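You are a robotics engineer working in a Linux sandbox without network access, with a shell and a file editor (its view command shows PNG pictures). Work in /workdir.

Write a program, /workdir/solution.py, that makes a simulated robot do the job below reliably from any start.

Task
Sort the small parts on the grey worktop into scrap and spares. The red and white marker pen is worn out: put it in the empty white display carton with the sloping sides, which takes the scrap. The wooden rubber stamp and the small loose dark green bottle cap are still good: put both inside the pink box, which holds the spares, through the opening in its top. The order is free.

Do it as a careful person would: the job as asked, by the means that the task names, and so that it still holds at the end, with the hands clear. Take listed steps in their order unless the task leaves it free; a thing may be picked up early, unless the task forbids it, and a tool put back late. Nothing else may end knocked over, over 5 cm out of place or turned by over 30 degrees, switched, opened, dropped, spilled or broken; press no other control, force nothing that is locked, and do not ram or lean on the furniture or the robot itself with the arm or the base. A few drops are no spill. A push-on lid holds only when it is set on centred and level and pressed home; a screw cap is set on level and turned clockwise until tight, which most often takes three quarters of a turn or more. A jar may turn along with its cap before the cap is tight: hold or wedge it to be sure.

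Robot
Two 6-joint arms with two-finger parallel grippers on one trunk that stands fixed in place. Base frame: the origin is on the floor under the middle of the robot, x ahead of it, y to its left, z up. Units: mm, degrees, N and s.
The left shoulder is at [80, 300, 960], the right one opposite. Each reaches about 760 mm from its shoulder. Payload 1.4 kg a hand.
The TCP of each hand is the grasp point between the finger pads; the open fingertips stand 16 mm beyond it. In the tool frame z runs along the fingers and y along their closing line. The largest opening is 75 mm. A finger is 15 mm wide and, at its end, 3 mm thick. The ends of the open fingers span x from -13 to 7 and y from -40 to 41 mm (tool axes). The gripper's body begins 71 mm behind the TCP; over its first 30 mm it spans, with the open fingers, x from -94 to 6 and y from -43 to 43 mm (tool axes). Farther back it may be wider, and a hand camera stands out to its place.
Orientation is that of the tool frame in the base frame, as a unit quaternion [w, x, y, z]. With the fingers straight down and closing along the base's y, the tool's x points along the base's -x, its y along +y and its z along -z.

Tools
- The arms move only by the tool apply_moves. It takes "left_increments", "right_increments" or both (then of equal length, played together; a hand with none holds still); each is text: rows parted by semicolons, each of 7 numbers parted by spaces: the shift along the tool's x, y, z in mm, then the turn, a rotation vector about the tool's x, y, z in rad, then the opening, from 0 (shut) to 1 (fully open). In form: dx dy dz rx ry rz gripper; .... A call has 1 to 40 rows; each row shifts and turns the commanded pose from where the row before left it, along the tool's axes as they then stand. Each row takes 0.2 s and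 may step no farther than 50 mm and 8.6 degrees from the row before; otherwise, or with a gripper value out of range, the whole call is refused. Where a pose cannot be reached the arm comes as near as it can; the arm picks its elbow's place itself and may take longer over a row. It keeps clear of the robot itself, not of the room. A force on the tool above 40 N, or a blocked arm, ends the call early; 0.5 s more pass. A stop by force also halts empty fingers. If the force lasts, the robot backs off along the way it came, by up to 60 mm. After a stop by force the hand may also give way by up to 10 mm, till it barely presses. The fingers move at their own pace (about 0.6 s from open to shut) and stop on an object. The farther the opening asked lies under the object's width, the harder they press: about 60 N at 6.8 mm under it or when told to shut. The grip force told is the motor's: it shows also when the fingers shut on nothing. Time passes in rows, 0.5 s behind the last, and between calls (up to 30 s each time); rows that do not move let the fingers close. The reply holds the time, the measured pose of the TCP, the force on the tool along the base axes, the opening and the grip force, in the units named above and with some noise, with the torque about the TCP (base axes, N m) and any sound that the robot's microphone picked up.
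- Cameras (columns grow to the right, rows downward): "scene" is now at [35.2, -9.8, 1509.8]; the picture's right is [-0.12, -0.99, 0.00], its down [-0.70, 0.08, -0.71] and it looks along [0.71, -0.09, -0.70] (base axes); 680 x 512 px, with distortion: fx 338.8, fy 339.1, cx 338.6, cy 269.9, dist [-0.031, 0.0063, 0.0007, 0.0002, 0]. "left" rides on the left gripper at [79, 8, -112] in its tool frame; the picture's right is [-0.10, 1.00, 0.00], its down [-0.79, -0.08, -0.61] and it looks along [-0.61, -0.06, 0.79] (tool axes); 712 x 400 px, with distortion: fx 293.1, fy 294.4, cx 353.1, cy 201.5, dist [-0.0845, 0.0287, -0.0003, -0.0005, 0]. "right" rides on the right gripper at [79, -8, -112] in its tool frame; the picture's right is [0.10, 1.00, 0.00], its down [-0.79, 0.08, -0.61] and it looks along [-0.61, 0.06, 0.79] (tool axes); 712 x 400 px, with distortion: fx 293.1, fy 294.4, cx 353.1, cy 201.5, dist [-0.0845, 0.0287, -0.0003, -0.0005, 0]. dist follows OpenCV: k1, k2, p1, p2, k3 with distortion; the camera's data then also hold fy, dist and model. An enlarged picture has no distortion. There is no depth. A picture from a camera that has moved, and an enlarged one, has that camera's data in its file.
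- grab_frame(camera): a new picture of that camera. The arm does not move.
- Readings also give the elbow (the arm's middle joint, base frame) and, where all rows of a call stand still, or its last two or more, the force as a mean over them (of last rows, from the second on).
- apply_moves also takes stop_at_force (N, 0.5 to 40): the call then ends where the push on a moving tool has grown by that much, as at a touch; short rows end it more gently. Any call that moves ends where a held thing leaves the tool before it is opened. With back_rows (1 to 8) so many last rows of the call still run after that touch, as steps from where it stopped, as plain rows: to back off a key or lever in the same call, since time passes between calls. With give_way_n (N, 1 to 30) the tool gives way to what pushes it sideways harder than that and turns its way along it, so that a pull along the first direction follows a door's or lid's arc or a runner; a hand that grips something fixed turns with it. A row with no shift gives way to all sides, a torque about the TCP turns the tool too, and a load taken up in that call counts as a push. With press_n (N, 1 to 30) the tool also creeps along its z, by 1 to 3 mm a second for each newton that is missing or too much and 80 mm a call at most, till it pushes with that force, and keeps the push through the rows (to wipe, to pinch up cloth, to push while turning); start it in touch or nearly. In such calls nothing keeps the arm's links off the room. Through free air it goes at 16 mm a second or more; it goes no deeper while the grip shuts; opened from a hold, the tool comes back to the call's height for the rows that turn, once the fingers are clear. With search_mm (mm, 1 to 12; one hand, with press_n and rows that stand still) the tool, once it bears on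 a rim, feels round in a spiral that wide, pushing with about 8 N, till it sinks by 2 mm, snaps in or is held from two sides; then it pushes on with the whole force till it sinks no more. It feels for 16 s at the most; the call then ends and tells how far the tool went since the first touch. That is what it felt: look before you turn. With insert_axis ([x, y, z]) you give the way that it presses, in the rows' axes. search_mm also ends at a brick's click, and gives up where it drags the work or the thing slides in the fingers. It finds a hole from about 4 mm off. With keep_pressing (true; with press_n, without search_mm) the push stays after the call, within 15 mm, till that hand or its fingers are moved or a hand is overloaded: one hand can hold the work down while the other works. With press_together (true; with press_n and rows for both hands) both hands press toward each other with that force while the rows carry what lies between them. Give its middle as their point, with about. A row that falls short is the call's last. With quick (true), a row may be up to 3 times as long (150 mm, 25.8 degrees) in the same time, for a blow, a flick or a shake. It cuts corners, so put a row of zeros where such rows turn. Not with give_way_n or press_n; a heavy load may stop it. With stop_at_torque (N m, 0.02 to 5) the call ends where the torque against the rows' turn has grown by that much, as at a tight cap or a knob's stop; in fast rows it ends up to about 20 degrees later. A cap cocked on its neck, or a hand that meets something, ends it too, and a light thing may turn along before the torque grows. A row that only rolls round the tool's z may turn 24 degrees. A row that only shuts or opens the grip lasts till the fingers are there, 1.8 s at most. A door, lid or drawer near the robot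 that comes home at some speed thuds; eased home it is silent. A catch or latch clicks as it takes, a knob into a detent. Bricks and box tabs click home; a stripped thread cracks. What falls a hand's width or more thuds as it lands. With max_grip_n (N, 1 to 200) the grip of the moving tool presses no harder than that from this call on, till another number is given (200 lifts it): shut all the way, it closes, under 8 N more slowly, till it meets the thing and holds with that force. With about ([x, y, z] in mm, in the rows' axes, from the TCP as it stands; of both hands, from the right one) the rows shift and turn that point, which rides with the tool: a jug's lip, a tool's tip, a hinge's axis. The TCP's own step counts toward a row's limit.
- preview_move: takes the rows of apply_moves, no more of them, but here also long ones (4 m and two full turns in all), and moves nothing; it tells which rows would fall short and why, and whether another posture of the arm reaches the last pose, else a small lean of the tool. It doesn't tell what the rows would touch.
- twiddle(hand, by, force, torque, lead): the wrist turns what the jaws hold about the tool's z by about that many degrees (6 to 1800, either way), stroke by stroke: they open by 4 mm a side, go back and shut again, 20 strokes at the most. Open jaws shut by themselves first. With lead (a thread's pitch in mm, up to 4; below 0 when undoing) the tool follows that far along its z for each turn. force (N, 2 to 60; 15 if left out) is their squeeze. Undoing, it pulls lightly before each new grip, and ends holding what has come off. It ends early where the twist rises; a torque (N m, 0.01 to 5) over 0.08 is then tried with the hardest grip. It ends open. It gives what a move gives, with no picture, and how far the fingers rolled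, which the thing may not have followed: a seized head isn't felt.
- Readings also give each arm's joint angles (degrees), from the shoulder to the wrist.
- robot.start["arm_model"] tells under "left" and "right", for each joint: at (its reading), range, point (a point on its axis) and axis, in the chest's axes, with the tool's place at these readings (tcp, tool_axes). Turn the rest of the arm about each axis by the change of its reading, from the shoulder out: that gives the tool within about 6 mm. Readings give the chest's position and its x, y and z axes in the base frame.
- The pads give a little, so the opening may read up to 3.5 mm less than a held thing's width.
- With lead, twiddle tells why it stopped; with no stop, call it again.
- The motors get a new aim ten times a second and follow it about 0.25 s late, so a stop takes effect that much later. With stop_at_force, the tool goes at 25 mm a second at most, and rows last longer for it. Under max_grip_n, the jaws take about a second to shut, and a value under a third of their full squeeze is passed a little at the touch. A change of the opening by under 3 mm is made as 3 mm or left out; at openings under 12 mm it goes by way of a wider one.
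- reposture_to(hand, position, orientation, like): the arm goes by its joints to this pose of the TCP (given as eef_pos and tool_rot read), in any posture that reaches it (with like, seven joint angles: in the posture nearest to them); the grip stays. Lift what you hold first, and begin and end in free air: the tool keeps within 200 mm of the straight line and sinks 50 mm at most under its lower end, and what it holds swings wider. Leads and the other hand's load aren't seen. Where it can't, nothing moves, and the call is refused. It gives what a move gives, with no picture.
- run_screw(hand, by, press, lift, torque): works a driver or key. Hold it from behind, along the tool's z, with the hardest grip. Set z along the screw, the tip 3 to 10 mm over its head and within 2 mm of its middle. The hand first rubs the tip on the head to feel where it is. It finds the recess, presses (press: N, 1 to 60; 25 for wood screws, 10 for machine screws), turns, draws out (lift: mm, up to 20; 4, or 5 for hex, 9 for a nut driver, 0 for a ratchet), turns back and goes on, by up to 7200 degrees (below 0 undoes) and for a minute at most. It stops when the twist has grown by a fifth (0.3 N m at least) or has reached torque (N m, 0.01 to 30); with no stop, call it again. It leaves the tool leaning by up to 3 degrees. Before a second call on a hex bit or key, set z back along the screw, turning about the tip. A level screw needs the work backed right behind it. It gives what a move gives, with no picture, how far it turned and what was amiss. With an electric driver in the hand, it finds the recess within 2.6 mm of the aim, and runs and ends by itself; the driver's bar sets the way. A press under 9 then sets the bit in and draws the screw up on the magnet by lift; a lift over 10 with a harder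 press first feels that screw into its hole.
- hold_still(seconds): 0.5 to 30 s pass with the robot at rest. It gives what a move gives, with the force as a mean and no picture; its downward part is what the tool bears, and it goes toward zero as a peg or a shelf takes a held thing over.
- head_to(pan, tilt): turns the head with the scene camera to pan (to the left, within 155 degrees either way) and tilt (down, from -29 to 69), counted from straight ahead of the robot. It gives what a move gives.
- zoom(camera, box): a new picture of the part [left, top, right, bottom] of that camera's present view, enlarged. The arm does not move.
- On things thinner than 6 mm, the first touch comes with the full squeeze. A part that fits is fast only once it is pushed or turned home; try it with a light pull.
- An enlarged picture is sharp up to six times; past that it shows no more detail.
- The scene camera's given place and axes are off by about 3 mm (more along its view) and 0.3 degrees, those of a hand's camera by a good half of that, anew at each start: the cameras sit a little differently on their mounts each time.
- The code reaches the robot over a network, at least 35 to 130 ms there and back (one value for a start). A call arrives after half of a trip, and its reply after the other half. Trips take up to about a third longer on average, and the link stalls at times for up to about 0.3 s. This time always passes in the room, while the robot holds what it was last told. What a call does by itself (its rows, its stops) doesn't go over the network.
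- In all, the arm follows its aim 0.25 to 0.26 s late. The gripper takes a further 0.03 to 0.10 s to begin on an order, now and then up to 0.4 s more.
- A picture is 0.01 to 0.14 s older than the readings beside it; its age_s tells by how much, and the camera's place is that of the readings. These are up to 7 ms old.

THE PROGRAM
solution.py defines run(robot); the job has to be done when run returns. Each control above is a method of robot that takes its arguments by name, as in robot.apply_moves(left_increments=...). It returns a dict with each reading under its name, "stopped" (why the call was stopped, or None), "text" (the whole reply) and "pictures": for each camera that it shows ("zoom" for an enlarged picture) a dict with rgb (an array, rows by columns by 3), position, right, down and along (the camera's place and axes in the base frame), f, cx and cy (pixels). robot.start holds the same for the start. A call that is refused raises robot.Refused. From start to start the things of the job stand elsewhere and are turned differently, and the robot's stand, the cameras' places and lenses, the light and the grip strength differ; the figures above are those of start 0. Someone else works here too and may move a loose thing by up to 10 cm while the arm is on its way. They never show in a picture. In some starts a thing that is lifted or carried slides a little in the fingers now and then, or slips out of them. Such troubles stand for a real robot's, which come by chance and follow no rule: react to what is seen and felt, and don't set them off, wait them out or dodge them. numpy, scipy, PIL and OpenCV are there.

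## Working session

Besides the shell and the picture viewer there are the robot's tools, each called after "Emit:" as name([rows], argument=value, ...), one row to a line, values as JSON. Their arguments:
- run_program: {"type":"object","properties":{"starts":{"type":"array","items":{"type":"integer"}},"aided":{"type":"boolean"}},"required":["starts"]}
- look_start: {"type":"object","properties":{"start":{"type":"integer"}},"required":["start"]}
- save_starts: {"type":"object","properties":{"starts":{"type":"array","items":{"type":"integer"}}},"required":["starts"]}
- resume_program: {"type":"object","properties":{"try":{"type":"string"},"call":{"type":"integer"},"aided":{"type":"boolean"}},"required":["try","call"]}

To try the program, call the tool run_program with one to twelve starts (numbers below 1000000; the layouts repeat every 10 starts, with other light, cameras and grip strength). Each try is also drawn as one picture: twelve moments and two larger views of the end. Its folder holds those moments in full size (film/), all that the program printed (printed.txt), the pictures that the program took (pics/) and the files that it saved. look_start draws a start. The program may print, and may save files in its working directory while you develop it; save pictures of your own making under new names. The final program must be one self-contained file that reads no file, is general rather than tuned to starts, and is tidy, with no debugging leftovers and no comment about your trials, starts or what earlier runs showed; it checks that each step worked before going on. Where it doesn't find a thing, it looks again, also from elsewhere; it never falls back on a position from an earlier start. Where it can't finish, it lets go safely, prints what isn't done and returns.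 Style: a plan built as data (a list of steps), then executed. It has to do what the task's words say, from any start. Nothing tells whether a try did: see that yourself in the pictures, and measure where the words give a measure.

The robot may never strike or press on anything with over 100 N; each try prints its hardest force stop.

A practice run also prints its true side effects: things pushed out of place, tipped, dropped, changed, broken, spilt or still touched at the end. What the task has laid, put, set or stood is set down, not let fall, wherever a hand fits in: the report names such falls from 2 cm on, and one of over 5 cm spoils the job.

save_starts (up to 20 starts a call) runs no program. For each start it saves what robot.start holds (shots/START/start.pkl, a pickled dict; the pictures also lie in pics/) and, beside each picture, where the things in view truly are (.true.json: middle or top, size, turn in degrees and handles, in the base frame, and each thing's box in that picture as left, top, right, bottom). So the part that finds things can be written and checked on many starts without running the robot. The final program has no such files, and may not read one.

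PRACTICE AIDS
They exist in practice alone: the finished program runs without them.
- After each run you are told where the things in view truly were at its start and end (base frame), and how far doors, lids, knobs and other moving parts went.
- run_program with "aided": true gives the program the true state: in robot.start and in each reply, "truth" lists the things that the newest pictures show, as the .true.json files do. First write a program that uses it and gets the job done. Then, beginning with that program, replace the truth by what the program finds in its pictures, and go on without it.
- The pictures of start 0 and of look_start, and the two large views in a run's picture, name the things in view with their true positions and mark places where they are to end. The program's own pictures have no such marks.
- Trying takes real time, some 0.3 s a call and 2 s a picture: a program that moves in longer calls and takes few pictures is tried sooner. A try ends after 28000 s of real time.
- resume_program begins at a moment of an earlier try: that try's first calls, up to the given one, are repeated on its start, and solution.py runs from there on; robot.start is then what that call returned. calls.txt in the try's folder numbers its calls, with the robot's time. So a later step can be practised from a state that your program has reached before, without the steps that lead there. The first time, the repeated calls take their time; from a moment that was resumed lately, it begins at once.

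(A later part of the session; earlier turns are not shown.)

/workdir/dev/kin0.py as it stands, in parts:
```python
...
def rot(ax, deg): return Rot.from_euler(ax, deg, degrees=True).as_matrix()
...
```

Emit:
run_program(starts=[20,21,22,23,24,25,26,27,28,29], aided=true)

```text
start 20: the program ran to its end; ended at 43 s after 29 calls; force stops 0; side effects: none; picture: runs/005_start20/film.png
truly, at the start (base frame, mm): rubber stamp middle [438.0, 158.0, 909.0], turned -127.0 degrees; pink sweets box middle [608.0, 73.0, 897.0], turned 104.0 degrees; marker pen middle [433.0, -86.0, 879.0], turned -148.0 degrees; display carton middle [616.0, -218.0, 917.0], turned -83.0 degrees; lid middle [450.0, -226.0, 884.0], turned -90.0 degrees; spray bottle middle [530.0, 510.0, 1075.0], turned 10.0 degrees; microfibre cloth middle [611.0, -562.0, 873.0], its own corners [[434.0, -404.0, 873.0], [455.0, -727.0, 874.0], [777.0, -713.0, 873.0], [757.0, -391.0, 875.0]], 100% lying open; cleaning cupboard drawer middle [587.0, -561.0, 740.0], slid to 0.0 (shut 0.0, open 445.0); top side unit drawer middle [587.0, -10.0, 744.0], slid to 0.0 (shut 0.0, open 445.0)
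truly, at the end (base frame, mm): rubber stamp middle [438.0, 158.0, 909.0], turned -127.0 degrees; pink sweets box middle [608.0, 73.0, 897.0], turned 104.0 degrees; marker pen middle [433.0, -86.0, 879.0], turned -148.0 degrees; display carton middle [616.0, -218.0, 917.0], turned -83.0 degrees; lid middle [450.0, -226.0, 884.0], turned -90.0 degrees; sponge middle [445.0, 605.0, 956.0]; spray bottle middle [530.0, 510.0, 1075.0], turned 10.0 degrees; spray bottle trigger middle [494.0, 504.0, 1165.0], turned to -0.0 degrees (shut 0.0, open 20.0); microfibre cloth middle [611.0, -562.0, 873.0], its own corners [[434.0, -404.0, 873.0], [455.0, -727.0, 874.0], [777.0, -713.0, 873.0], [757.0, -391.0, 875.0]], 100% lying open
truly, parts that move: cleaning cupboard drawer slides from 0 (shut) to 445 (open) mm: 0 at the start, 0 to 0 on the way, 0 at the end; top side unit drawer slides from 0 (shut) to 445 (open) mm: 0 at the start, 0 to 0 on the way, 0 at the end; spray bottle trigger turns from 0 (shut) to 20 (open) degrees: -0 at the start, -0 to -0 on the way, -0 at the end; barcode scanner trigger turns from 0 (shut) to 12 (open) degrees: -0 at the start, -0 to -0 on the way, -0 at the end; second side unit drawer slides from 0 (shut) to 445 (open) mm: 0 at the start, 0 to 0 on the way, 0 at the end

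start 21: the program ran to its end; ended at 45 s after 29 calls; force stops 0; side effects: none; picture: runs/005_start21/film.png
truly, at the start (base frame, mm): rubber stamp middle [549.0, 198.0, 909.0], turned 76.0 degrees; pink sweets box middle [653.0, 51.0, 897.0], turned -93.0 degrees; marker pen middle [466.0, -153.0, 879.0], turned 23.0 degrees; display carton middle [642.0, -214.0, 917.0], turned 29.0 degrees; lid middle [500.0, -239.0, 884.0], turned -90.0 degrees; spray bottle middle [580.0, 510.0, 1075.0], turned 10.0 degrees; microfibre cloth middle [661.0, -562.0, 873.0], its own corners [[484.0, -404.0, 873.0], [505.0, -727.0, 874.0], [827.0, -713.0, 873.0], [807.0, -391.0, 875.0]], 100% lying open; cleaning cupboard drawer middle [637.0, -561.0, 740.0], slid to 0.0 (shut 0.0, open 445.0); top side unit drawer middle [637.0, -10.0, 744.0], slid to 0.0 (shut 0.0, open 445.0); shampoo bottle middle [730.0, 493.0, 1030.0], turned 58.0 degrees; ink pad middle [850.0, -219.0, 878.0], turned -90.0 degrees; barcode scanner trigger middle [797.0, 125.0, 995.0], turned to -0.0 degrees (shut 0.0, open 12.0)
truly, at the end (base frame, mm): rubber stamp middle [549.0, 198.0, 909.0], turned 76.0 degrees; pink sweets box middle [653.0, 51.0, 897.0], turned -93.0 degrees; marker pen middle [466.0, -153.0, 879.0], turned 23.0 degrees; display carton middle [642.0, -214.0, 917.0], turned 29.0 degrees; lid middle [500.0, -239.0, 884.0], turned -90.0 degrees; sponge middle [495.0, 605.0, 956.0]; spray bottle trigger middle [544.0, 504.0, 1165.0], turned to -0.0 degrees (shut 0.0, open 20.0); spray bottle middle [580.0, 510.0, 1075.0], turned 10.0 degrees
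truly, parts that move: cleaning cupboard drawer slides from 0 (shut) to 445 (open) mm: 0 at the start, 0 to 0 on the way, 0 at the end; top side unit drawer slides from 0 (shut) to 445 (open) mm: 0 at the start, 0 to 0 on the way, 0 at the end; barcode scanner trigger turns from 0 (shut) to 12 (open) degrees: -0 at the start, -0 to -0 on the way, -0 at the end; spray bottle trigger turns from 0 (shut) to 20 (open) degrees: -0 at the start, -0 to -0 on the way, -0 at the end; second side unit drawer slides from 0 (shut) to 445 (open) mm: 0 at the start, 0 to 0 on the way, 0 at the end

start 22: the program ran to its end; ended at 47 s after 29 calls; force stops 0; side effects: none; picture: runs/005_start22/film.png
truly, at the start (base frame, mm): rubber stamp middle [516.0, 201.0, 909.0], turned -93.0 degrees; pink sweets box middle [627.0, 32.0, 897.0], turned -93.0 degrees; marker pen middle [461.0, -3.0, 879.0], turned 1.0 degrees; display carton middle [580.0, -184.0, 917.0], turned -175.0 degrees; lid middle [450.0, -242.0, 884.0], turned -90.0 degrees; sponge middle [445.0, 605.0, 956.0]; spray bottle middle [530.0, 510.0, 1075.0], turned 10.0 degrees; spray bottle trigger middle [494.0, 504.0, 1165.0], turned to -0.0 degrees (shut 0.0, open 20.0); microfibre cloth middle [611.0, -562.0, 873.0], its own corners [[434.0, -404.0, 873.0], [455.0, -727.0, 874.0], [777.0, -713.0, 873.0], [757.0, -391.0, 875.0]], 100% lying open; cleaning cupboard drawer middle [587.0, -561.0, 740.0], slid to 0.0 (shut 0.0, open 445.0); top side unit drawer middle [587.0, -10.0, 744.0], slid to 0.0 (shut 0.0, open 445.0)
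truly, at the end (base frame, mm): rubber stamp middle [516.0, 201.0, 909.0], turned -93.0 degrees; pink sweets box middle [627.0, 32.0, 897.0], turned -93.0 degrees; marker pen middle [461.0, -3.0, 879.0], turned 1.0 degrees; display carton middle [580.0, -184.0, 917.0], turned -175.0 degrees; lid middle [450.0, -242.0, 884.0], turned -90.0 degrees; sponge middle [445.0, 605.0, 956.0]; spray bottle middle [530.0, 510.0, 1075.0], turned 10.0 degrees; spray bottle trigger middle [494.0, 504.0, 1165.0], turned to -0.0 degrees (shut 0.0, open 20.0); microfibre cloth middle [611.0, -562.0, 873.0], its own corners [[434.0, -404.0, 873.0], [455.0, -727.0, 874.0], [777.0, -713.0, 873.0], [757.0, -391.0, 875.0]], 100% lying open
truly, parts that move: spray bottle trigger turns from 0 (shut) to 20 (open) degrees: -0 at the start, -0 to -0 on the way, -0 at the end; cleaning cupboard drawer slides from 0 (shut) to 445 (open) mm: 0 at the start, 0 to 0 on the way, 0 at the end; top side unit drawer slides from 0 (shut) to 445 (open) mm: 0 at the start, 0 to 0 on the way, 0 at the end; barcode scanner trigger turns from 0 (shut) to 12 (open) degrees: -0 at the start, -0 to -0 on the way, -0 at the end; second side unit drawer slides from 0 (shut) to 445 (open) mm: 0 at the start, 0 to 0 on the way, 0 at the end

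start 23: the program ran to its end; ended at 48 s after 29 calls; force stops 0; side effects: none; picture: runs/005_start23/film.png
truly, at the start (base frame, mm): rubber stamp middle [548.0, 110.0, 909.0], turned -16.0 degrees; pink sweets box middle [690.0, 43.0, 897.0], turned 93.0 degrees; marker pen middle [516.0, -170.0, 879.0], turned 43.0 degrees; display carton middle [656.0, -279.0, 917.0], turned -4.0 degrees; lid middle [500.0, -310.0, 884.0], turned -90.0 degrees; spray bottle middle [580.0, 460.0, 1075.0], turned 10.0 degrees; top side unit drawer middle [637.0, -60.0, 744.0], slid to 0.0 (shut 0.0, open 445.0); microfibre cloth middle [661.0, -612.0, 873.0], its own corners [[484.0, -454.0, 873.0], [505.0, -777.0, 874.0], [827.0, -763.0, 873.0], [807.0, -441.0, 875.0]], 100% lying open; cleaning cupboard drawer middle [637.0, -611.0, 740.0], slid to 0.0 (shut 0.0, open 445.0); shampoo bottle middle [759.0, 480.0, 1030.0], turned -161.0 degrees; ink pad middle [850.0, -290.0, 878.0], turned -90.0 degrees; second side unit drawer middle [637.0, -60.0, 609.0], slid to 0.0 (shut 0.0, open 445.0)
truly, at the end (base frame, mm): rubber stamp middle [548.0, 110.0, 909.0], turned -16.0 degrees; pink sweets box middle [690.0, 43.0, 897.0], turned 93.0 degrees; marker pen middle [516.0, -170.0, 879.0], turned 43.0 degrees; display carton middle [656.0, -279.0, 917.0], turned -4.0 degrees; lid middle [500.0, -310.0, 884.0], turned -90.0 degrees; sponge middle [495.0, 555.0, 956.0]; spray bottle trigger middle [544.0, 454.0, 1165.0], turned to -0.0 degrees (shut 0.0, open 20.0); spray bottle middle [580.0, 460.0, 1075.0], turned 10.0 degrees
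truly, parts that move: top side unit drawer slides from 0 (shut) to 445 (open) mm: 0 at the start, 0 to 0 on the way, 0 at the end; cleaning cupboard drawer slides from 0 (shut) to 445 (open) mm: 0 at the start, 0 to 0 on the way, 0 at the end; second side unit drawer slides from 0 (shut) to 445 (open) mm: 0 at the start, 0 to 0 on the way, 0 at the end; spray bottle trigger turns from 0 (shut) to 20 (open) degrees: -0 at the start, -0 to -0 on the way, -0 at the end; barcode scanner trigger turns from 0 (shut) to 12 (open) degrees: -0 at the start, -0 to -0 on the way, -0 at the end

start 24: the program ran to its end; ended at 46 s after 29 calls; force stops 0; side effects: none; picture: runs/005_start24/film.png
truly, at the start (base frame, mm): rubber stamp middle [444.0, -61.0, 909.0], turned 166.0 degrees; pink sweets box middle [577.0, 36.0, 897.0], turned 167.0 degrees; marker pen middle [473.0, -193.0, 879.0], turned -12.0 degrees; display carton middle [655.0, -176.0, 917.0], turned 158.0 degrees; lid middle [500.0, -273.0, 884.0], turned -90.0 degrees; spray bottle middle [580.0, 510.0, 1075.0], turned 10.0 degrees; microfibre cloth middle [661.0, -562.0, 873.0], its own corners [[484.0, -404.0, 873.0], [505.0, -727.0, 874.0], [827.0, -713.0, 873.0], [807.0, -391.0, 875.0]], 100% lying open; cleaning cupboard drawer middle [637.0, -561.0, 740.0], slid to 0.0 (shut 0.0, open 445.0); top side unit drawer middle [637.0, -10.0, 744.0], slid to 0.0 (shut 0.0, open 445.0); ink pad middle [850.0, -253.0, 878.0], turned -90.0 degrees
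truly, at the end (base frame, mm): rubber stamp middle [444.0, -61.0, 909.0], turned 166.0 degrees; pink sweets box middle [577.0, 36.0, 897.0], turned 167.0 degrees; marker pen middle [473.0, -193.0, 879.0], turned -12.0 degrees; display carton middle [655.0, -176.0, 917.0], turned 158.0 degrees; lid middle [500.0, -273.0, 884.0], turned -90.0 degrees; sponge middle [495.0, 605.0, 956.0]; spray bottle trigger middle [544.0, 504.0, 1165.0], turned to -0.0 degrees (shut 0.0, open 20.0); spray bottle middle [580.0, 510.0, 1075.0], turned 10.0 degrees
truly, parts that move: cleaning cupboard drawer slides from 0 (shut) to 445 (open) mm: 0 at the start, 0 to 0 on the way, 0 at the end; top side unit drawer slides from 0 (shut) to 445 (open) mm: 0 at the start, 0 to 0 on the way, 0 at the end; spray bottle trigger turns from 0 (shut) to 20 (open) degrees: -0 at the start, -0 to -0 on the way, -0 at the end; barcode scanner trigger turns from 0 (shut) to 12 (open) degrees: -0 at the start, -0 to -0 on the way, -0 at the end; second side unit drawer slides from 0 (shut) to 445 (open) mm: 0 at the start, 0 to 0 on the way, 0 at the end

start 25: the program ran to its end; ended at 50 s after 29 calls; force stops 0; side effects: none; picture: runs/005_start25/film.png
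truly, at the start (base frame, mm): rubber stamp middle [527.0, 287.0, 909.0], turned -82.0 degrees; pink sweets box middle [655.0, 232.0, 897.0], turned -12.0 degrees; marker pen middle [451.0, 39.0, 879.0], turned 119.0 degrees; display carton middle [653.0, 38.0, 917.0], turned -72.0 degrees; lid middle [500.0, -70.0, 884.0], turned -90.0 degrees; sponge middle [495.0, 655.0, 956.0]; microfibre cloth middle [661.0, -512.0, 873.0], its own corners [[484.0, -354.0, 873.0], [505.0, -677.0, 874.0], [827.0, -663.0, 873.0], [807.0, -341.0, 875.0]], 100% lying open; cleaning cupboard drawer middle [637.0, -511.0, 740.0], slid to 0.0 (shut 0.0, open 445.0); spray bottle middle [580.0, 560.0, 1075.0], turned 10.0 degrees; spray bottle trigger middle [544.0, 554.0, 1165.0], turned to -0.0 degrees (shut 0.0, open 20.0); top side unit drawer middle [637.0, 40.0, 744.0], slid to 0.0 (shut 0.0, open 445.0)
truly, at the end (base frame, mm): rubber stamp middle [527.0, 287.0, 909.0], turned -82.0 degrees; pink sweets box middle [655.0, 232.0, 897.0], turned -12.0 degrees; marker pen middle [451.0, 39.0, 879.0], turned 119.0 degrees; display carton middle [653.0, 38.0, 917.0], turned -72.0 degrees; lid middle [500.0, -70.0, 884.0], turned -90.0 degrees; sponge middle [495.0, 655.0, 956.0]; spray bottle trigger middle [544.0, 554.0, 1165.0], turned to -0.0 degrees (shut 0.0, open 20.0); spray bottle middle [580.0, 560.0, 1075.0], turned 10.0 degrees
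truly, parts that move: cleaning cupboard drawer slides from 0 (shut) to 445 (open) mm: 0 at the start, 0 to 0 on the way, 0 at the end; spray bottle trigger turns from 0 (shut) to 20 (open) degrees: -0 at the start, -0 to -0 on the way, -0 at the end; top side unit drawer slides from 0 (shut) to 445 (open) mm: 0 at the start, 0 to 0 on the way, 0 at the end; barcode scanner trigger turns from 0 (shut) to 12 (open) degrees: -0 at the start, -0 to -0 on the way, -0 at the end; second side unit drawer slides from 0 (shut) to 445 (open) mm: 0 at the start, 0 to 0 on the way, 0 at the end

start 26: the program ran to its end; ended at 48 s after 29 calls; force stops 0; side effects: none; picture: runs/005_start26/film.png
truly, at the start (base frame, mm): rubber stamp middle [453.0, 268.0, 909.0], turned -70.0 degrees; pink sweets box middle [605.0, 269.0, 897.0], turned 105.0 degrees; marker pen middle [541.0, 59.0, 879.0], turned -75.0 degrees; display carton middle [660.0, 13.0, 917.0], turned 0.0 degrees; lid middle [500.0, -67.0, 884.0], turned -90.0 degrees; microfibre cloth middle [661.0, -512.0, 873.0], its own corners [[484.0, -354.0, 873.0], [505.0, -677.0, 874.0], [827.0, -663.0, 873.0], [807.0, -341.0, 875.0]], 100% lying open; cleaning cupboard drawer middle [637.0, -511.0, 740.0], slid to 0.0 (shut 0.0, open 445.0); spray bottle middle [580.0, 560.0, 1075.0], turned 10.0 degrees; sponge middle [495.0, 655.0, 956.0]; top side unit drawer middle [637.0, 40.0, 744.0], slid to 0.0 (shut 0.0, open 445.0); spray bottle trigger middle [544.0, 554.0, 1165.0], turned to -0.0 degrees (shut 0.0, open 20.0)
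truly, at the end (base frame, mm): rubber stamp middle [453.0, 268.0, 909.0], turned -70.0 degrees; pink sweets box middle [605.0, 269.0, 897.0], turned 105.0 degrees; marker pen middle [541.0, 59.0, 879.0], turned -75.0 degrees; display carton middle [647.0, -48.0, 917.0], turned 1.0 degrees; lid middle [500.0, -67.0, 884.0], turned -90.0 degrees; sponge middle [495.0, 655.0, 956.0]; spray bottle trigger middle [544.0, 554.0, 1165.0], turned to -0.0 degrees (shut 0.0, open 20.0); spray bottle middle [580.0, 560.0, 1075.0], turned 10.0 degrees
truly, parts that move: cleaning cupboard drawer slides from 0 (shut) to 445 (open) mm: 0 at the start, 0 to 0 on the way, 0 at the end; top side unit drawer slides from 0 (shut) to 445 (open) mm: 0 at the start, 0 to 0 on the way, 0 at the end; spray bottle trigger turns from 0 (shut) to 20 (open) degrees: -0 at the start, -0 to -0 on the way, -0 at the end; barcode scanner trigger turns from 0 (shut) to 12 (open) degrees: -0 at the start, -0 to -0 on the way, -0 at the end; second side unit drawer slides from 0 (shut) to 445 (open) mm: 0 at the start, 0 to 0 on the way, 0 at the end

start 27: the program ran to its end; ended at 44 s after 29 calls; force stops 0; side effects: none; picture: runs/005_start27/film.png
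truly, at the start (base frame, mm): rubber stamp middle [511.0, 265.0, 909.0], turned -63.0 degrees; pink sweets box middle [581.0, 102.0, 897.0], turned 126.0 degrees; marker pen middle [451.0, 171.0, 879.0], turned 98.0 degrees; display carton middle [645.0, -123.0, 917.0], turned 75.0 degrees; lid middle [500.0, -126.0, 884.0], turned -90.0 degrees; sponge middle [495.0, 605.0, 956.0]; spray bottle middle [580.0, 510.0, 1075.0], turned 10.0 degrees; spray bottle trigger middle [544.0, 504.0, 1165.0], turned to -0.0 degrees (shut 0.0, open 20.0); microfibre cloth middle [661.0, -562.0, 873.0], its own corners [[484.0, -404.0, 873.0], [505.0, -727.0, 874.0], [827.0, -713.0, 873.0], [807.0, -391.0, 875.0]], 100% lying open; cleaning cupboard drawer middle [637.0, -561.0, 740.0], slid to 0.0 (shut 0.0, open 445.0); top side unit drawer middle [637.0, -10.0, 744.0], slid to 0.0 (shut 0.0, open 445.0)
truly, at the end (base frame, mm): rubber stamp middle [511.0, 265.0, 909.0], turned -63.0 degrees; pink sweets box middle [581.0, 102.0, 897.0], turned 126.0 degrees; marker pen middle [451.0, 171.0, 879.0], turned 98.0 degrees; display carton middle [645.0, -185.0, 917.0], turned 77.0 degrees; lid middle [500.0, -126.0, 884.0], turned -90.0 degrees; sponge middle [495.0, 605.0, 956.0]; spray bottle trigger middle [544.0, 504.0, 1165.0], turned to -0.0 degrees (shut 0.0, open 20.0); spray bottle middle [580.0, 510.0, 1075.0], turned 10.0 degrees
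truly, parts that move: spray bottle trigger turns from 0 (shut) to 20 (open) degrees: -0 at the start, -0 to -0 on the way, -0 at the end; cleaning cupboard drawer slides from 0 (shut) to 445 (open) mm: 0 at the start, 0 to 0 on the way, 0 at the end; top side unit drawer slides from 0 (shut) to 445 (open) mm: 0 at the start, 0 to 0 on the way, 0 at the end; barcode scanner trigger turns from 0 (shut) to 12 (open) degrees: -0 at the start, -0 to -0 on the way, -0 at the end; second side unit drawer slides from 0 (shut) to 445 (open) mm: 0 at the start, 0 to 0 on the way, 0 at the end

start 28: the program crashed; ended at 1 s after 1 calls; force stops 0; side effects: none; picture: runs/005_start28/film.png
truly, at the start (base frame, mm): rubber stamp middle [449.0, 132.0, 909.0], turned -104.0 degrees; pink sweets box middle [585.0, 85.0, 897.0], turned 36.0 degrees; marker pen middle [457.0, -25.0, 879.0], turned -95.0 degrees; display carton middle [599.0, -169.0, 917.0], turned -4.0 degrees; lid middle [450.0, -228.0, 884.0], turned -90.0 degrees; spray bottle middle [530.0, 560.0, 1075.0], turned 10.0 degrees; top side unit drawer middle [587.0, 40.0, 744.0], slid to 0.0 (shut 0.0, open 445.0); microfibre cloth middle [611.0, -512.0, 873.0], its own corners [[434.0, -354.0, 873.0], [455.0, -677.0, 874.0], [777.0, -663.0, 873.0], [757.0, -341.0, 875.0]], 100% lying open; cleaning cupboard drawer middle [587.0, -511.0, 740.0], slid to 0.0 (shut 0.0, open 445.0); barcode scanner trigger middle [747.0, 136.0, 995.0], turned to -0.0 degrees (shut 0.0, open 12.0); shampoo bottle middle [696.0, 549.0, 1030.0], turned -91.0 degrees; barcode scanner middle [780.0, 142.0, 966.0], turned -80.0 degrees; second side unit drawer middle [587.0, 40.0, 609.0], slid to 0.0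 (shut 0.0, open 445.0)
truly, at the end (base frame, mm): rubber stamp middle [449.0, 132.0, 909.0], turned -104.0 degrees; pink sweets box middle [585.0, 85.0, 897.0], turned 36.0 degrees; marker pen middle [457.0, -25.0, 879.0], turned -95.0 degrees; display carton middle [599.0, -169.0, 917.0], turned -4.0 degrees; lid middle [450.0, -228.0, 884.0], turned -90.0 degrees; spray bottle middle [530.0, 560.0, 1075.0], turned 10.0 degrees; microfibre cloth middle [611.0, -512.0, 873.0], its own corners [[434.0, -354.0, 873.0], [455.0, -677.0, 874.0], [777.0, -663.0, 873.0], [757.0, -341.0, 875.0]], 100% lying open; cleaning cupboard drawer middle [587.0, -511.0, 740.0], slid to 0.0 (shut 0.0, open 445.0); barcode scanner trigger middle [747.0, 136.0, 995.0], turned to -0.0 degrees (shut 0.0, open 12.0); shampoo bottle middle [696.0, 549.0, 1030.0], turned -91.0 degrees; barcode scanner middle [780.0, 142.0, 966.0], turned -80.0 degrees; top side unit drawer middle [587.0, 40.0, 744.0], slid to 0.0 (shut 0.0, open 445.0)
truly, parts that move: top side unit drawer slides from 0 (shut) to 445 (open) mm: 0 at the start, 0 to 0 on the way, 0 at the end; cleaning cupboard drawer slides from 0 (shut) to 445 (open) mm: 0 at the start, 0 to 0 on the way, 0 at the end; barcode scanner trigger turns from 0 (shut) to 12 (open) degrees: -0 at the start, -0 to -0 on the way, -0 at the end; second side unit drawer slides from 0 (shut) to 445 (open) mm: 0 at the start, 0 to 0 on the way, 0 at the end
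Traceback (most recent call last):
  File "solution.py", line 57, in run
    m.line([0, 0, 1000 - m.p[2]], 4); m.goto(*park[h])
                                      ~~~~~~^^^^^^^^^^
  File "solution.py", line 41, in goto
    pa = fk(s.h, a)[0]
         ~~^^^^^^^^
  File "solution.py", line 8, in fk
    A = rot('z', q[0]); p = np.array([60, -300 * s, 960.]) + A @ [20, 0, 0]
                 ~^^^
TypeError: 'NoneType' object is not subscriptable

start 29: the program ran to its end; ended at 46 s after 29 calls; force stops 0; side effects: none; picture: runs/005_start29/film.png
truly, at the start (base frame, mm): rubber stamp middle [406.0, 147.0, 909.0], turned 153.0 degrees; pink sweets box middle [589.0, 156.0, 897.0], turned -32.0 degrees; marker pen middle [482.0, -30.0, 879.0], turned 87.0 degrees; display carton middle [608.0, -202.0, 917.0], turned 69.0 degrees; lid middle [450.0, -223.0, 884.0], turned -90.0 degrees; sponge middle [445.0, 605.0, 956.0]; spray bottle middle [530.0, 510.0, 1075.0], turned 10.0 degrees; spray bottle trigger middle [494.0, 504.0, 1165.0], turned to -0.0 degrees (shut 0.0, open 20.0); microfibre cloth middle [611.0, -562.0, 873.0], its own corners [[434.0, -404.0, 873.0], [455.0, -727.0, 874.0], [777.0, -713.0, 873.0], [757.0, -391.0, 875.0]], 100% lying open; cleaning cupboard drawer middle [587.0, -561.0, 740.0], slid to 0.0 (shut 0.0, open 445.0); top side unit drawer middle [587.0, -10.0, 744.0], slid to 0.0 (shut 0.0, open 445.0); shampoo bottle middle [697.0, 480.0, 1030.0], turned -100.0 degrees
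truly, at the end (base frame, mm): rubber stamp middle [406.0, 147.0, 909.0], turned 153.0 degrees; pink sweets box middle [589.0, 156.0, 897.0], turned -32.0 degrees; marker pen middle [482.0, -30.0, 879.0], turned 87.0 degrees; display carton middle [608.0, -202.0, 917.0], turned 69.0 degrees; lid middle [450.0, -223.0, 884.0], turned -90.0 degrees; sponge middle [445.0, 605.0, 956.0]; spray bottle middle [530.0, 510.0, 1075.0], turned 10.0 degrees; spray bottle trigger middle [494.0, 504.0, 1165.0], turned to -0.0 degrees (shut 0.0, open 20.0); microfibre cloth middle [611.0, -562.0, 873.0], its own corners [[434.0, -404.0, 873.0], [455.0, -727.0, 874.0], [777.0, -713.0, 873.0], [757.0, -391.0, 875.0]], 100% lying open
truly, parts that move: spray bottle trigger turns from 0 (shut) to 20 (open) degrees: -0 at the start, -0 to -0 on the way, -0 at the end; cleaning cupboard drawer slides from 0 (shut) to 445 (open) mm: 0 at the start, 0 to 0 on the way, 0 at the end; top side unit drawer slides from 0 (shut) to 445 (open) mm: 0 at the start, 0 to 0 on the way, 0 at the end; barcode scanner trigger turns from 0 (shut) to 12 (open) degrees: -0 at the start, -0 to -0 on the way, -0 at the end; second side unit drawer slides from 0 (shut) to 445 (open) mm: 0 at the start, 0 to 0 on the way, 0 at the end
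```

```bash
cd /workdir; cat > dev/mont.py <<'EOF'
import numpy as np, cv2
def gam(im,g=0.65): return (255*(im/255.)**g).astype('uint8')
def mont(ims,cols,size=None,f='/workdir/pics/v.png'):
    if size is None: size=ims[0].shape[1::-1]
    ims=[cv2.resize(i,size,interpolation=cv2.INTER_AREA) for i in ims]
    while len(ims)%cols: ims.append(np.zeros_like(ims[0]))
    cv2.imwrite(f,np.vstack([np.hstack(ims[i:i+cols]) for i in range(0,len(ims),cols)])[...,::-1])
EOF
python3 -c "
import sys,pickle; sys.path.insert(0,'dev')
from mont import *
L={s:pickle.load(open(f'runs/005_start{s}/log.pkl','rb')) for s in (21,22,26,27,29,25)}
mont([gam(L[26]['zoom']['display carton']['rgb']),gam(L[22]['zoom']['display carton']['rgb']),gam(L[27]['zoom']['display carton']['rgb']),gam(L[29]['zoom']['pink sweets box']['rgb'])],2,(680,513))
"
```

```text
(no output)
```

View /workdir/pics/v.png

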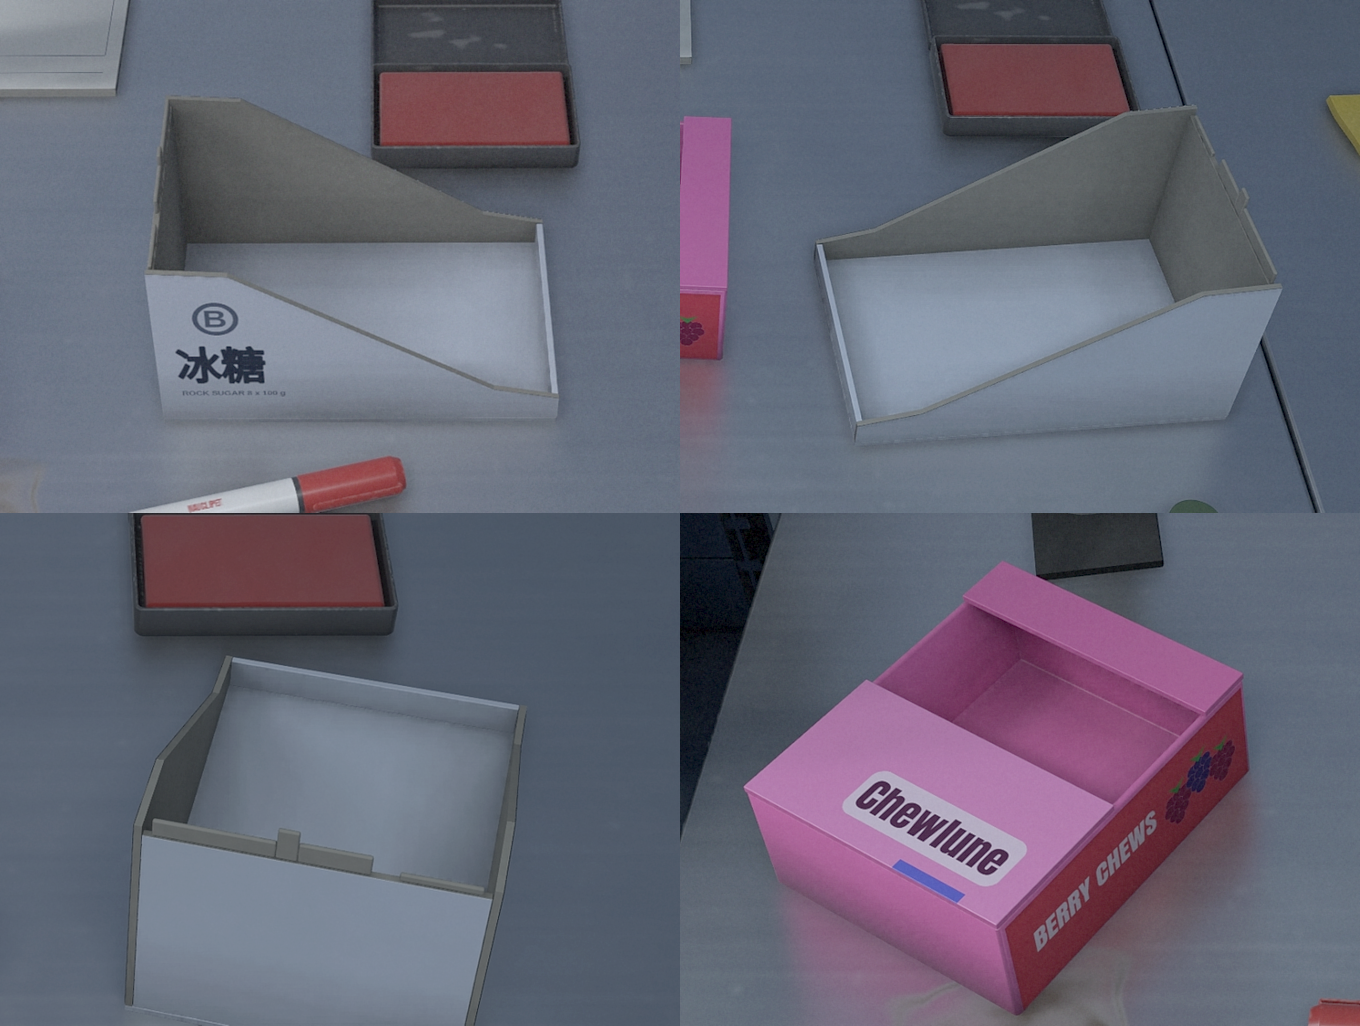

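```bash
cd /workdir; cat > dev/meas.py <<'EOF'
import sys,pickle; sys.path.insert(0,'dev')
from kin0 import *
from mont import *
L={s:pickle.load(open(f'runs/005_start{s}/log.pkl','rb')) for s in (20,21,22,23,24,25,26,27,29)}
def mk(s,name,shift=(0,0,0)):
    c=L[s]['zoom'][name]; t=L[s]['truth'][name]; R=rot('z',t['yaw']); o=np.array([*t['centre'][:2],870.])
    def bp(uv,ax,val,shift=np.zeros(3)):
        d=R.T@(c['along']+c['right']*(uv[0]-c['cx'])/c['f']+c['down']*(uv[1]-c['cy'])/c['f']); e=R.T@(c['position']-o)-shift
        return (e+d*(val-e[ax])/d[ax]).round(1)
    return bp
if __name__=='__main__':
    bp=mk(26,'display carton')
    a,b=bp((162,418),2,0),bp((557,418),2,0); print(a,b); sh=(a+b)/2-[-61,0,0]
    for uv in [(145,275),(225,277),(493,388),(559,398)]: print(bp(uv,0,-61,sh))
    for uv in [(166,96),(241,99),(483,211),(541,220)]: print(bp(uv,0,61,sh))
    for uv in [(187,242),(536,241)]: print(bp(uv,0,58,sh),bp(uv,2,3,sh))
    for uv in [(539,224),(543,224),(553,394),(557,394)]: print(bp(uv,2,15,sh))
    bp=mk(22,'display carton')
    a,b=bp((176,444),2,0),bp((548,416),2,0); print(a,b); sh=(a+b)/2-[61,0,0]
    for uv in [(601,287),(522,295),(241,414),(175,428)]: print(bp(uv,0,61,sh))
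    for uv in [(514,106),(447,112),(195,229),(135,241)]: print(bp(uv,0,-61,sh))
    for uv in [(471,239),(147,259)]: print(bp(uv,0,-58,sh),bp(uv,2,3,sh))
    bp=mk(27,'display carton')
    a=bp((125,492),2,0); print(a); sh=a-[-61,91,0]
    for uv in [(133,312),(141,322),(490,386),(499,384),(153,310),(279,320),(300,323),(373,346),(401,364),(489,378)]: print(bp(uv,1,91,sh))
    bp=mk(29,'pink sweets box')
    for uv in [(65,275),(325,48),(563,160),(319,412),(186,168),(433,292),(284,86),(526,198)]: print(bp(uv,2,55))
    print(bp((340,501),2,0),bp((569,256),2,0))
    mont([gam(L[s]['zoom'][n]['rgb'][106:406,140:540]) for s,n in [(21,'rubber stamp'),(22,'rubber stamp'),(23,'rubber stamp'),(27,'marker pen'),(29,'marker pen'),(26,'lid')]],3,(400,300))
EOF
python3 dev/meas.py
```

```text
[-57.7  83.9   0. ] [-58.  -99.2   0. ]
[-61.   91.   91.5]
[-61.   56.9  90.3]
[-61.  -60.9  20.4]
[-61.  -91.5  13.6]
[61.  91.1 91.3]
[61.  55.8 89.5]
[ 61.  -61.5  19.1]
[ 61.  -90.9  13. ]
[58.  87.8  1. ] [55.9 87.5  3. ]
[ 58.  -89.    1.5] [ 56.3 -88.8   3. ]
[ 55.8 -89.4  15. ]
[ 55.8 -91.4  15. ]
[-59.8 -88.7  15. ]
[-59.8 -90.6  15. ]
[ 68.1 -86.7   0. ] [66.9 94.6  0. ]
[61.  88.8 93.5]
[61.  53.8 91.6]
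[ 61.  -61.8  19.3]
[ 61.  -92.2  11.9]
[-61.   89.1  90.9]
[-61.   55.9  89.5]
[-61.  -60.9  17.7]
[-61.  -91.7  11.5]
[-58.   88.1  -0. ] [-55.3  86.6   3. ]
[-58.  -85.    0.4] [-55.6 -85.6   3. ]
[59.8 91.9  0. ]
[-60.2  91.   92.2]
[-63.1  91.   88.3]
[-179.1   91.    89.3]
[-181.7   91.    91. ]
[-66.8  91.   94.9]
[-108.6   91.   101.2]
[-115.5   91.   101.6]
[-139.9   91.    97.4]
[-149.8   91.    91.6]
[-178.2   91.    92.8]
[-78.9  62.3  55. ]
[68.3 61.  55. ]
[ 66.8 -58.4  55. ]
[-79.2 -58.2  55. ]
[-13.5  62.2  55. ]
[-14.  -57.6  55. ]
[42.  60.4 55. ]
[ 42.7 -58.3  55. ]
[-78.1 -56.5   0. ] [ 66.3 -57.4   0. ]
```

View /workdir/pics/v.png

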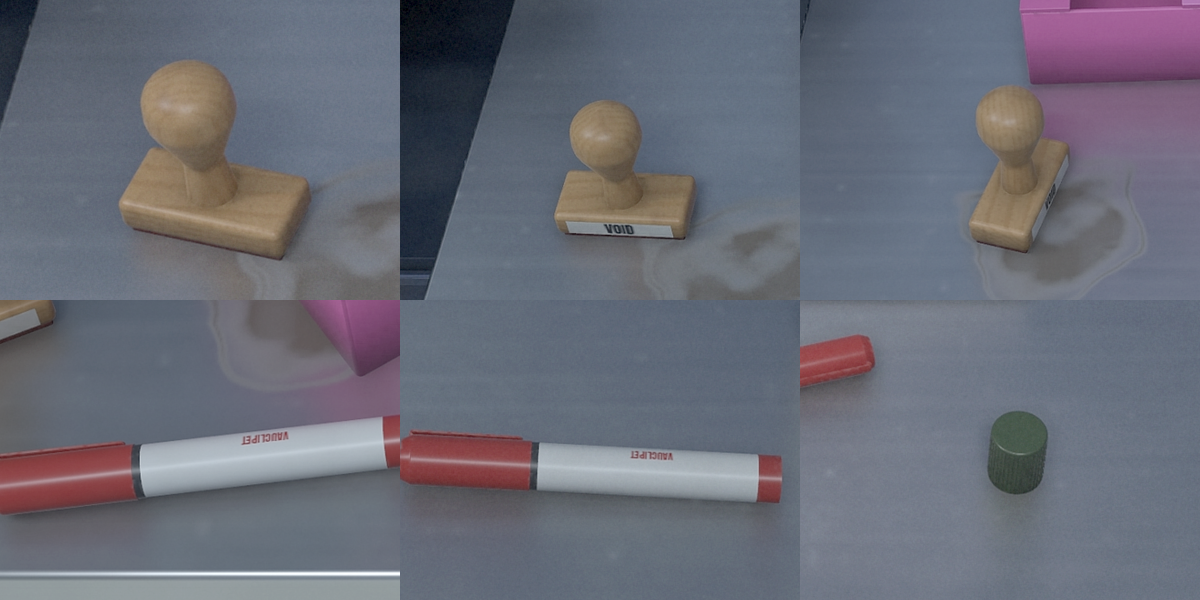

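```bash
cd /workdir; cat > dev/col.py <<'EOF'
import sys,pickle; sys.path.insert(0,'dev')
from meas import *
def chroma(rgb):
    l=np.log(cv2.GaussianBlur(rgb.astype('float32'),(0,0),1.0)+6)
    a,b=l[...,0]-l[...,1],l[...,2]-l[...,1]
    h,w=a.shape; sl=np.s_[h//3:2*h//3,w//4:3*w//4]
    return a-np.median(a[sl]),b-np.median(b[sl]),l.mean(2)-np.median(l.mean(2)[sl]),(np.median(a[sl]),np.median(b[sl]),np.median(rgb[sl].reshape(-1,3),0))
import itertools
def at(s,name,uv):
    c=L[s]['zoom'][name]['rgb']; w=L[s]['wide']['rgb']; 
    l=np.log(c[uv[1]-2:uv[1]+3,uv[0]-2:uv[0]+3].reshape(-1,3).mean(0)+6); t=np.log(np.median(c.reshape(-1,3),0)+6); d=l-t
    return np.array([d[0]-d[1],d[2]-d[1],d.mean()]).round(2)
for lab,s,n,uv in [('khaki',26,'display carton',(250,180)),('khaki',22,'display carton',(420,180)),('khaki back',22,'display carton',(520,220)),('khaki',27,'display carton',(180,270)),('floor',26,'display carton',(400,290)),('floor',27,'display carton',(400,260)),('outer',26,'display carton',(330,370)),('outer',27,'display carton',(300,420)),('inkpad',26,'display carton',(470,105)),('pinktop',29,'pink sweets box',(200,230)),('pinkin',29,'pink sweets box',(370,200)),('pinkside',29,'pink sweets box',(200,400)),('redside',29,'pink sweets box',(380,450)),('pinkrefl',29,'pink sweets box',(170,440)),('wood',21,'rubber stamp',(330,210)),('woodside',21,'rubber stamp',(330,340)),('stain',23,'rubber stamp',(430,340)),('cap',26,'lid',(360,238)),('capside',26,'lid',(360,280)),('mred',29,'marker pen',(200,270)),('mwhite',29,'marker pen',(330,275)),('cloth',22,'display carton',(670,110))]:
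    print(lab,at(s,n,uv))
for s in L: print(s,chroma(L[s]['wide']['rgb'])[3], [np.median(h[4]['rgb'][50:150].reshape(-1,3),0) for h in L[s]['hand'][::4]])
mont([L[26]['wide']['rgb'][60:443],L[23]['wide']['rgb'][60:443]]+[L[s]['hand'][i][4]['rgb'] for s,i in [(26,0),(23,2),(21,4),(25,1)]],2,(640,360))
EOF
python3 dev/col.py
```

```text
khaki [ 0.06 -0.18 -0.38]
khaki [ 0.04 -0.2  -0.13]
khaki back [ 0.03 -0.2  -0.14]
khaki [ 0.04 -0.13 -0.53]
floor [ 0.01 -0.04  0.36]
floor [ 0.01 -0.02  0.49]
outer [ 0.   -0.04  0.34]
outer [ 0.01 -0.01  0.49]
inkpad [ 0.8  -0.1  -0.33]
pinktop [0.49 0.21 0.49]
pinkin [0.8  0.33 0.02]
pinkside [0.67 0.28 0.16]
redside [ 1.12  0.03 -0.8 ]
pinkrefl [0.36 0.07 0.19]
wood [ 0.24 -0.36  0.35]
woodside [ 0.25 -0.38 -0.23]
stain [ 0.04 -0.2  -0.1 ]
cap [-0.18 -0.36 -0.58]
capside [-0.11 -0.29 -0.86]
mred [ 0.7  -0.11  0.09]
mwhite [ 0.04 -0.11  0.79]
cloth [ 0.17 -0.96  0.  ]
20 (np.float32(-0.102378845), np.float32(0.2148335), array([69., 74., 95.])) [array([58., 57., 79.]), array([ 84.,  89., 108.])]
21 (np.float32(-0.08433461), np.float32(0.17451715), array([ 84.,  84., 103.])) [array([ 84.,  86., 117.]), array([79., 85., 87.])]
22 (np.float32(-0.12445903), np.float32(0.19053555), array([74., 77., 95.])) [array([66., 67., 87.]), array([ 83.,  92., 106.])]
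23 (np.float32(-0.13063526), np.float32(0.22074485), array([ 74.,  79., 102.])) [array([ 70.,  75., 101.]), array([66., 72., 89.])]
24 (np.float32(-0.14782119), np.float32(0.19244194), array([70., 78., 98.])) [array([ 83.,  94., 119.]), array([73., 82., 83.])]
25 (np.float32(-0.095094204), np.float32(0.17488289), array([57., 61., 74.])) [array([42., 43., 50.]), array([65., 70., 81.])]
26 (np.float32(-0.089432955), np.float32(0.16915083), array([69., 75., 90.])) [array([59., 52., 74.]), array([64., 72., 83.])]
27 (np.float32(-0.11915231), np.float32(0.1874361), array([70., 72., 90.])) [array([47., 50., 66.]), array([ 72.,  87., 102.])]
29 (np.float32(-0.117242336), np.float32(0.1840012), array([64., 69., 86.])) [array([59., 65., 82.]), array([ 82.,  88., 101.])]
```

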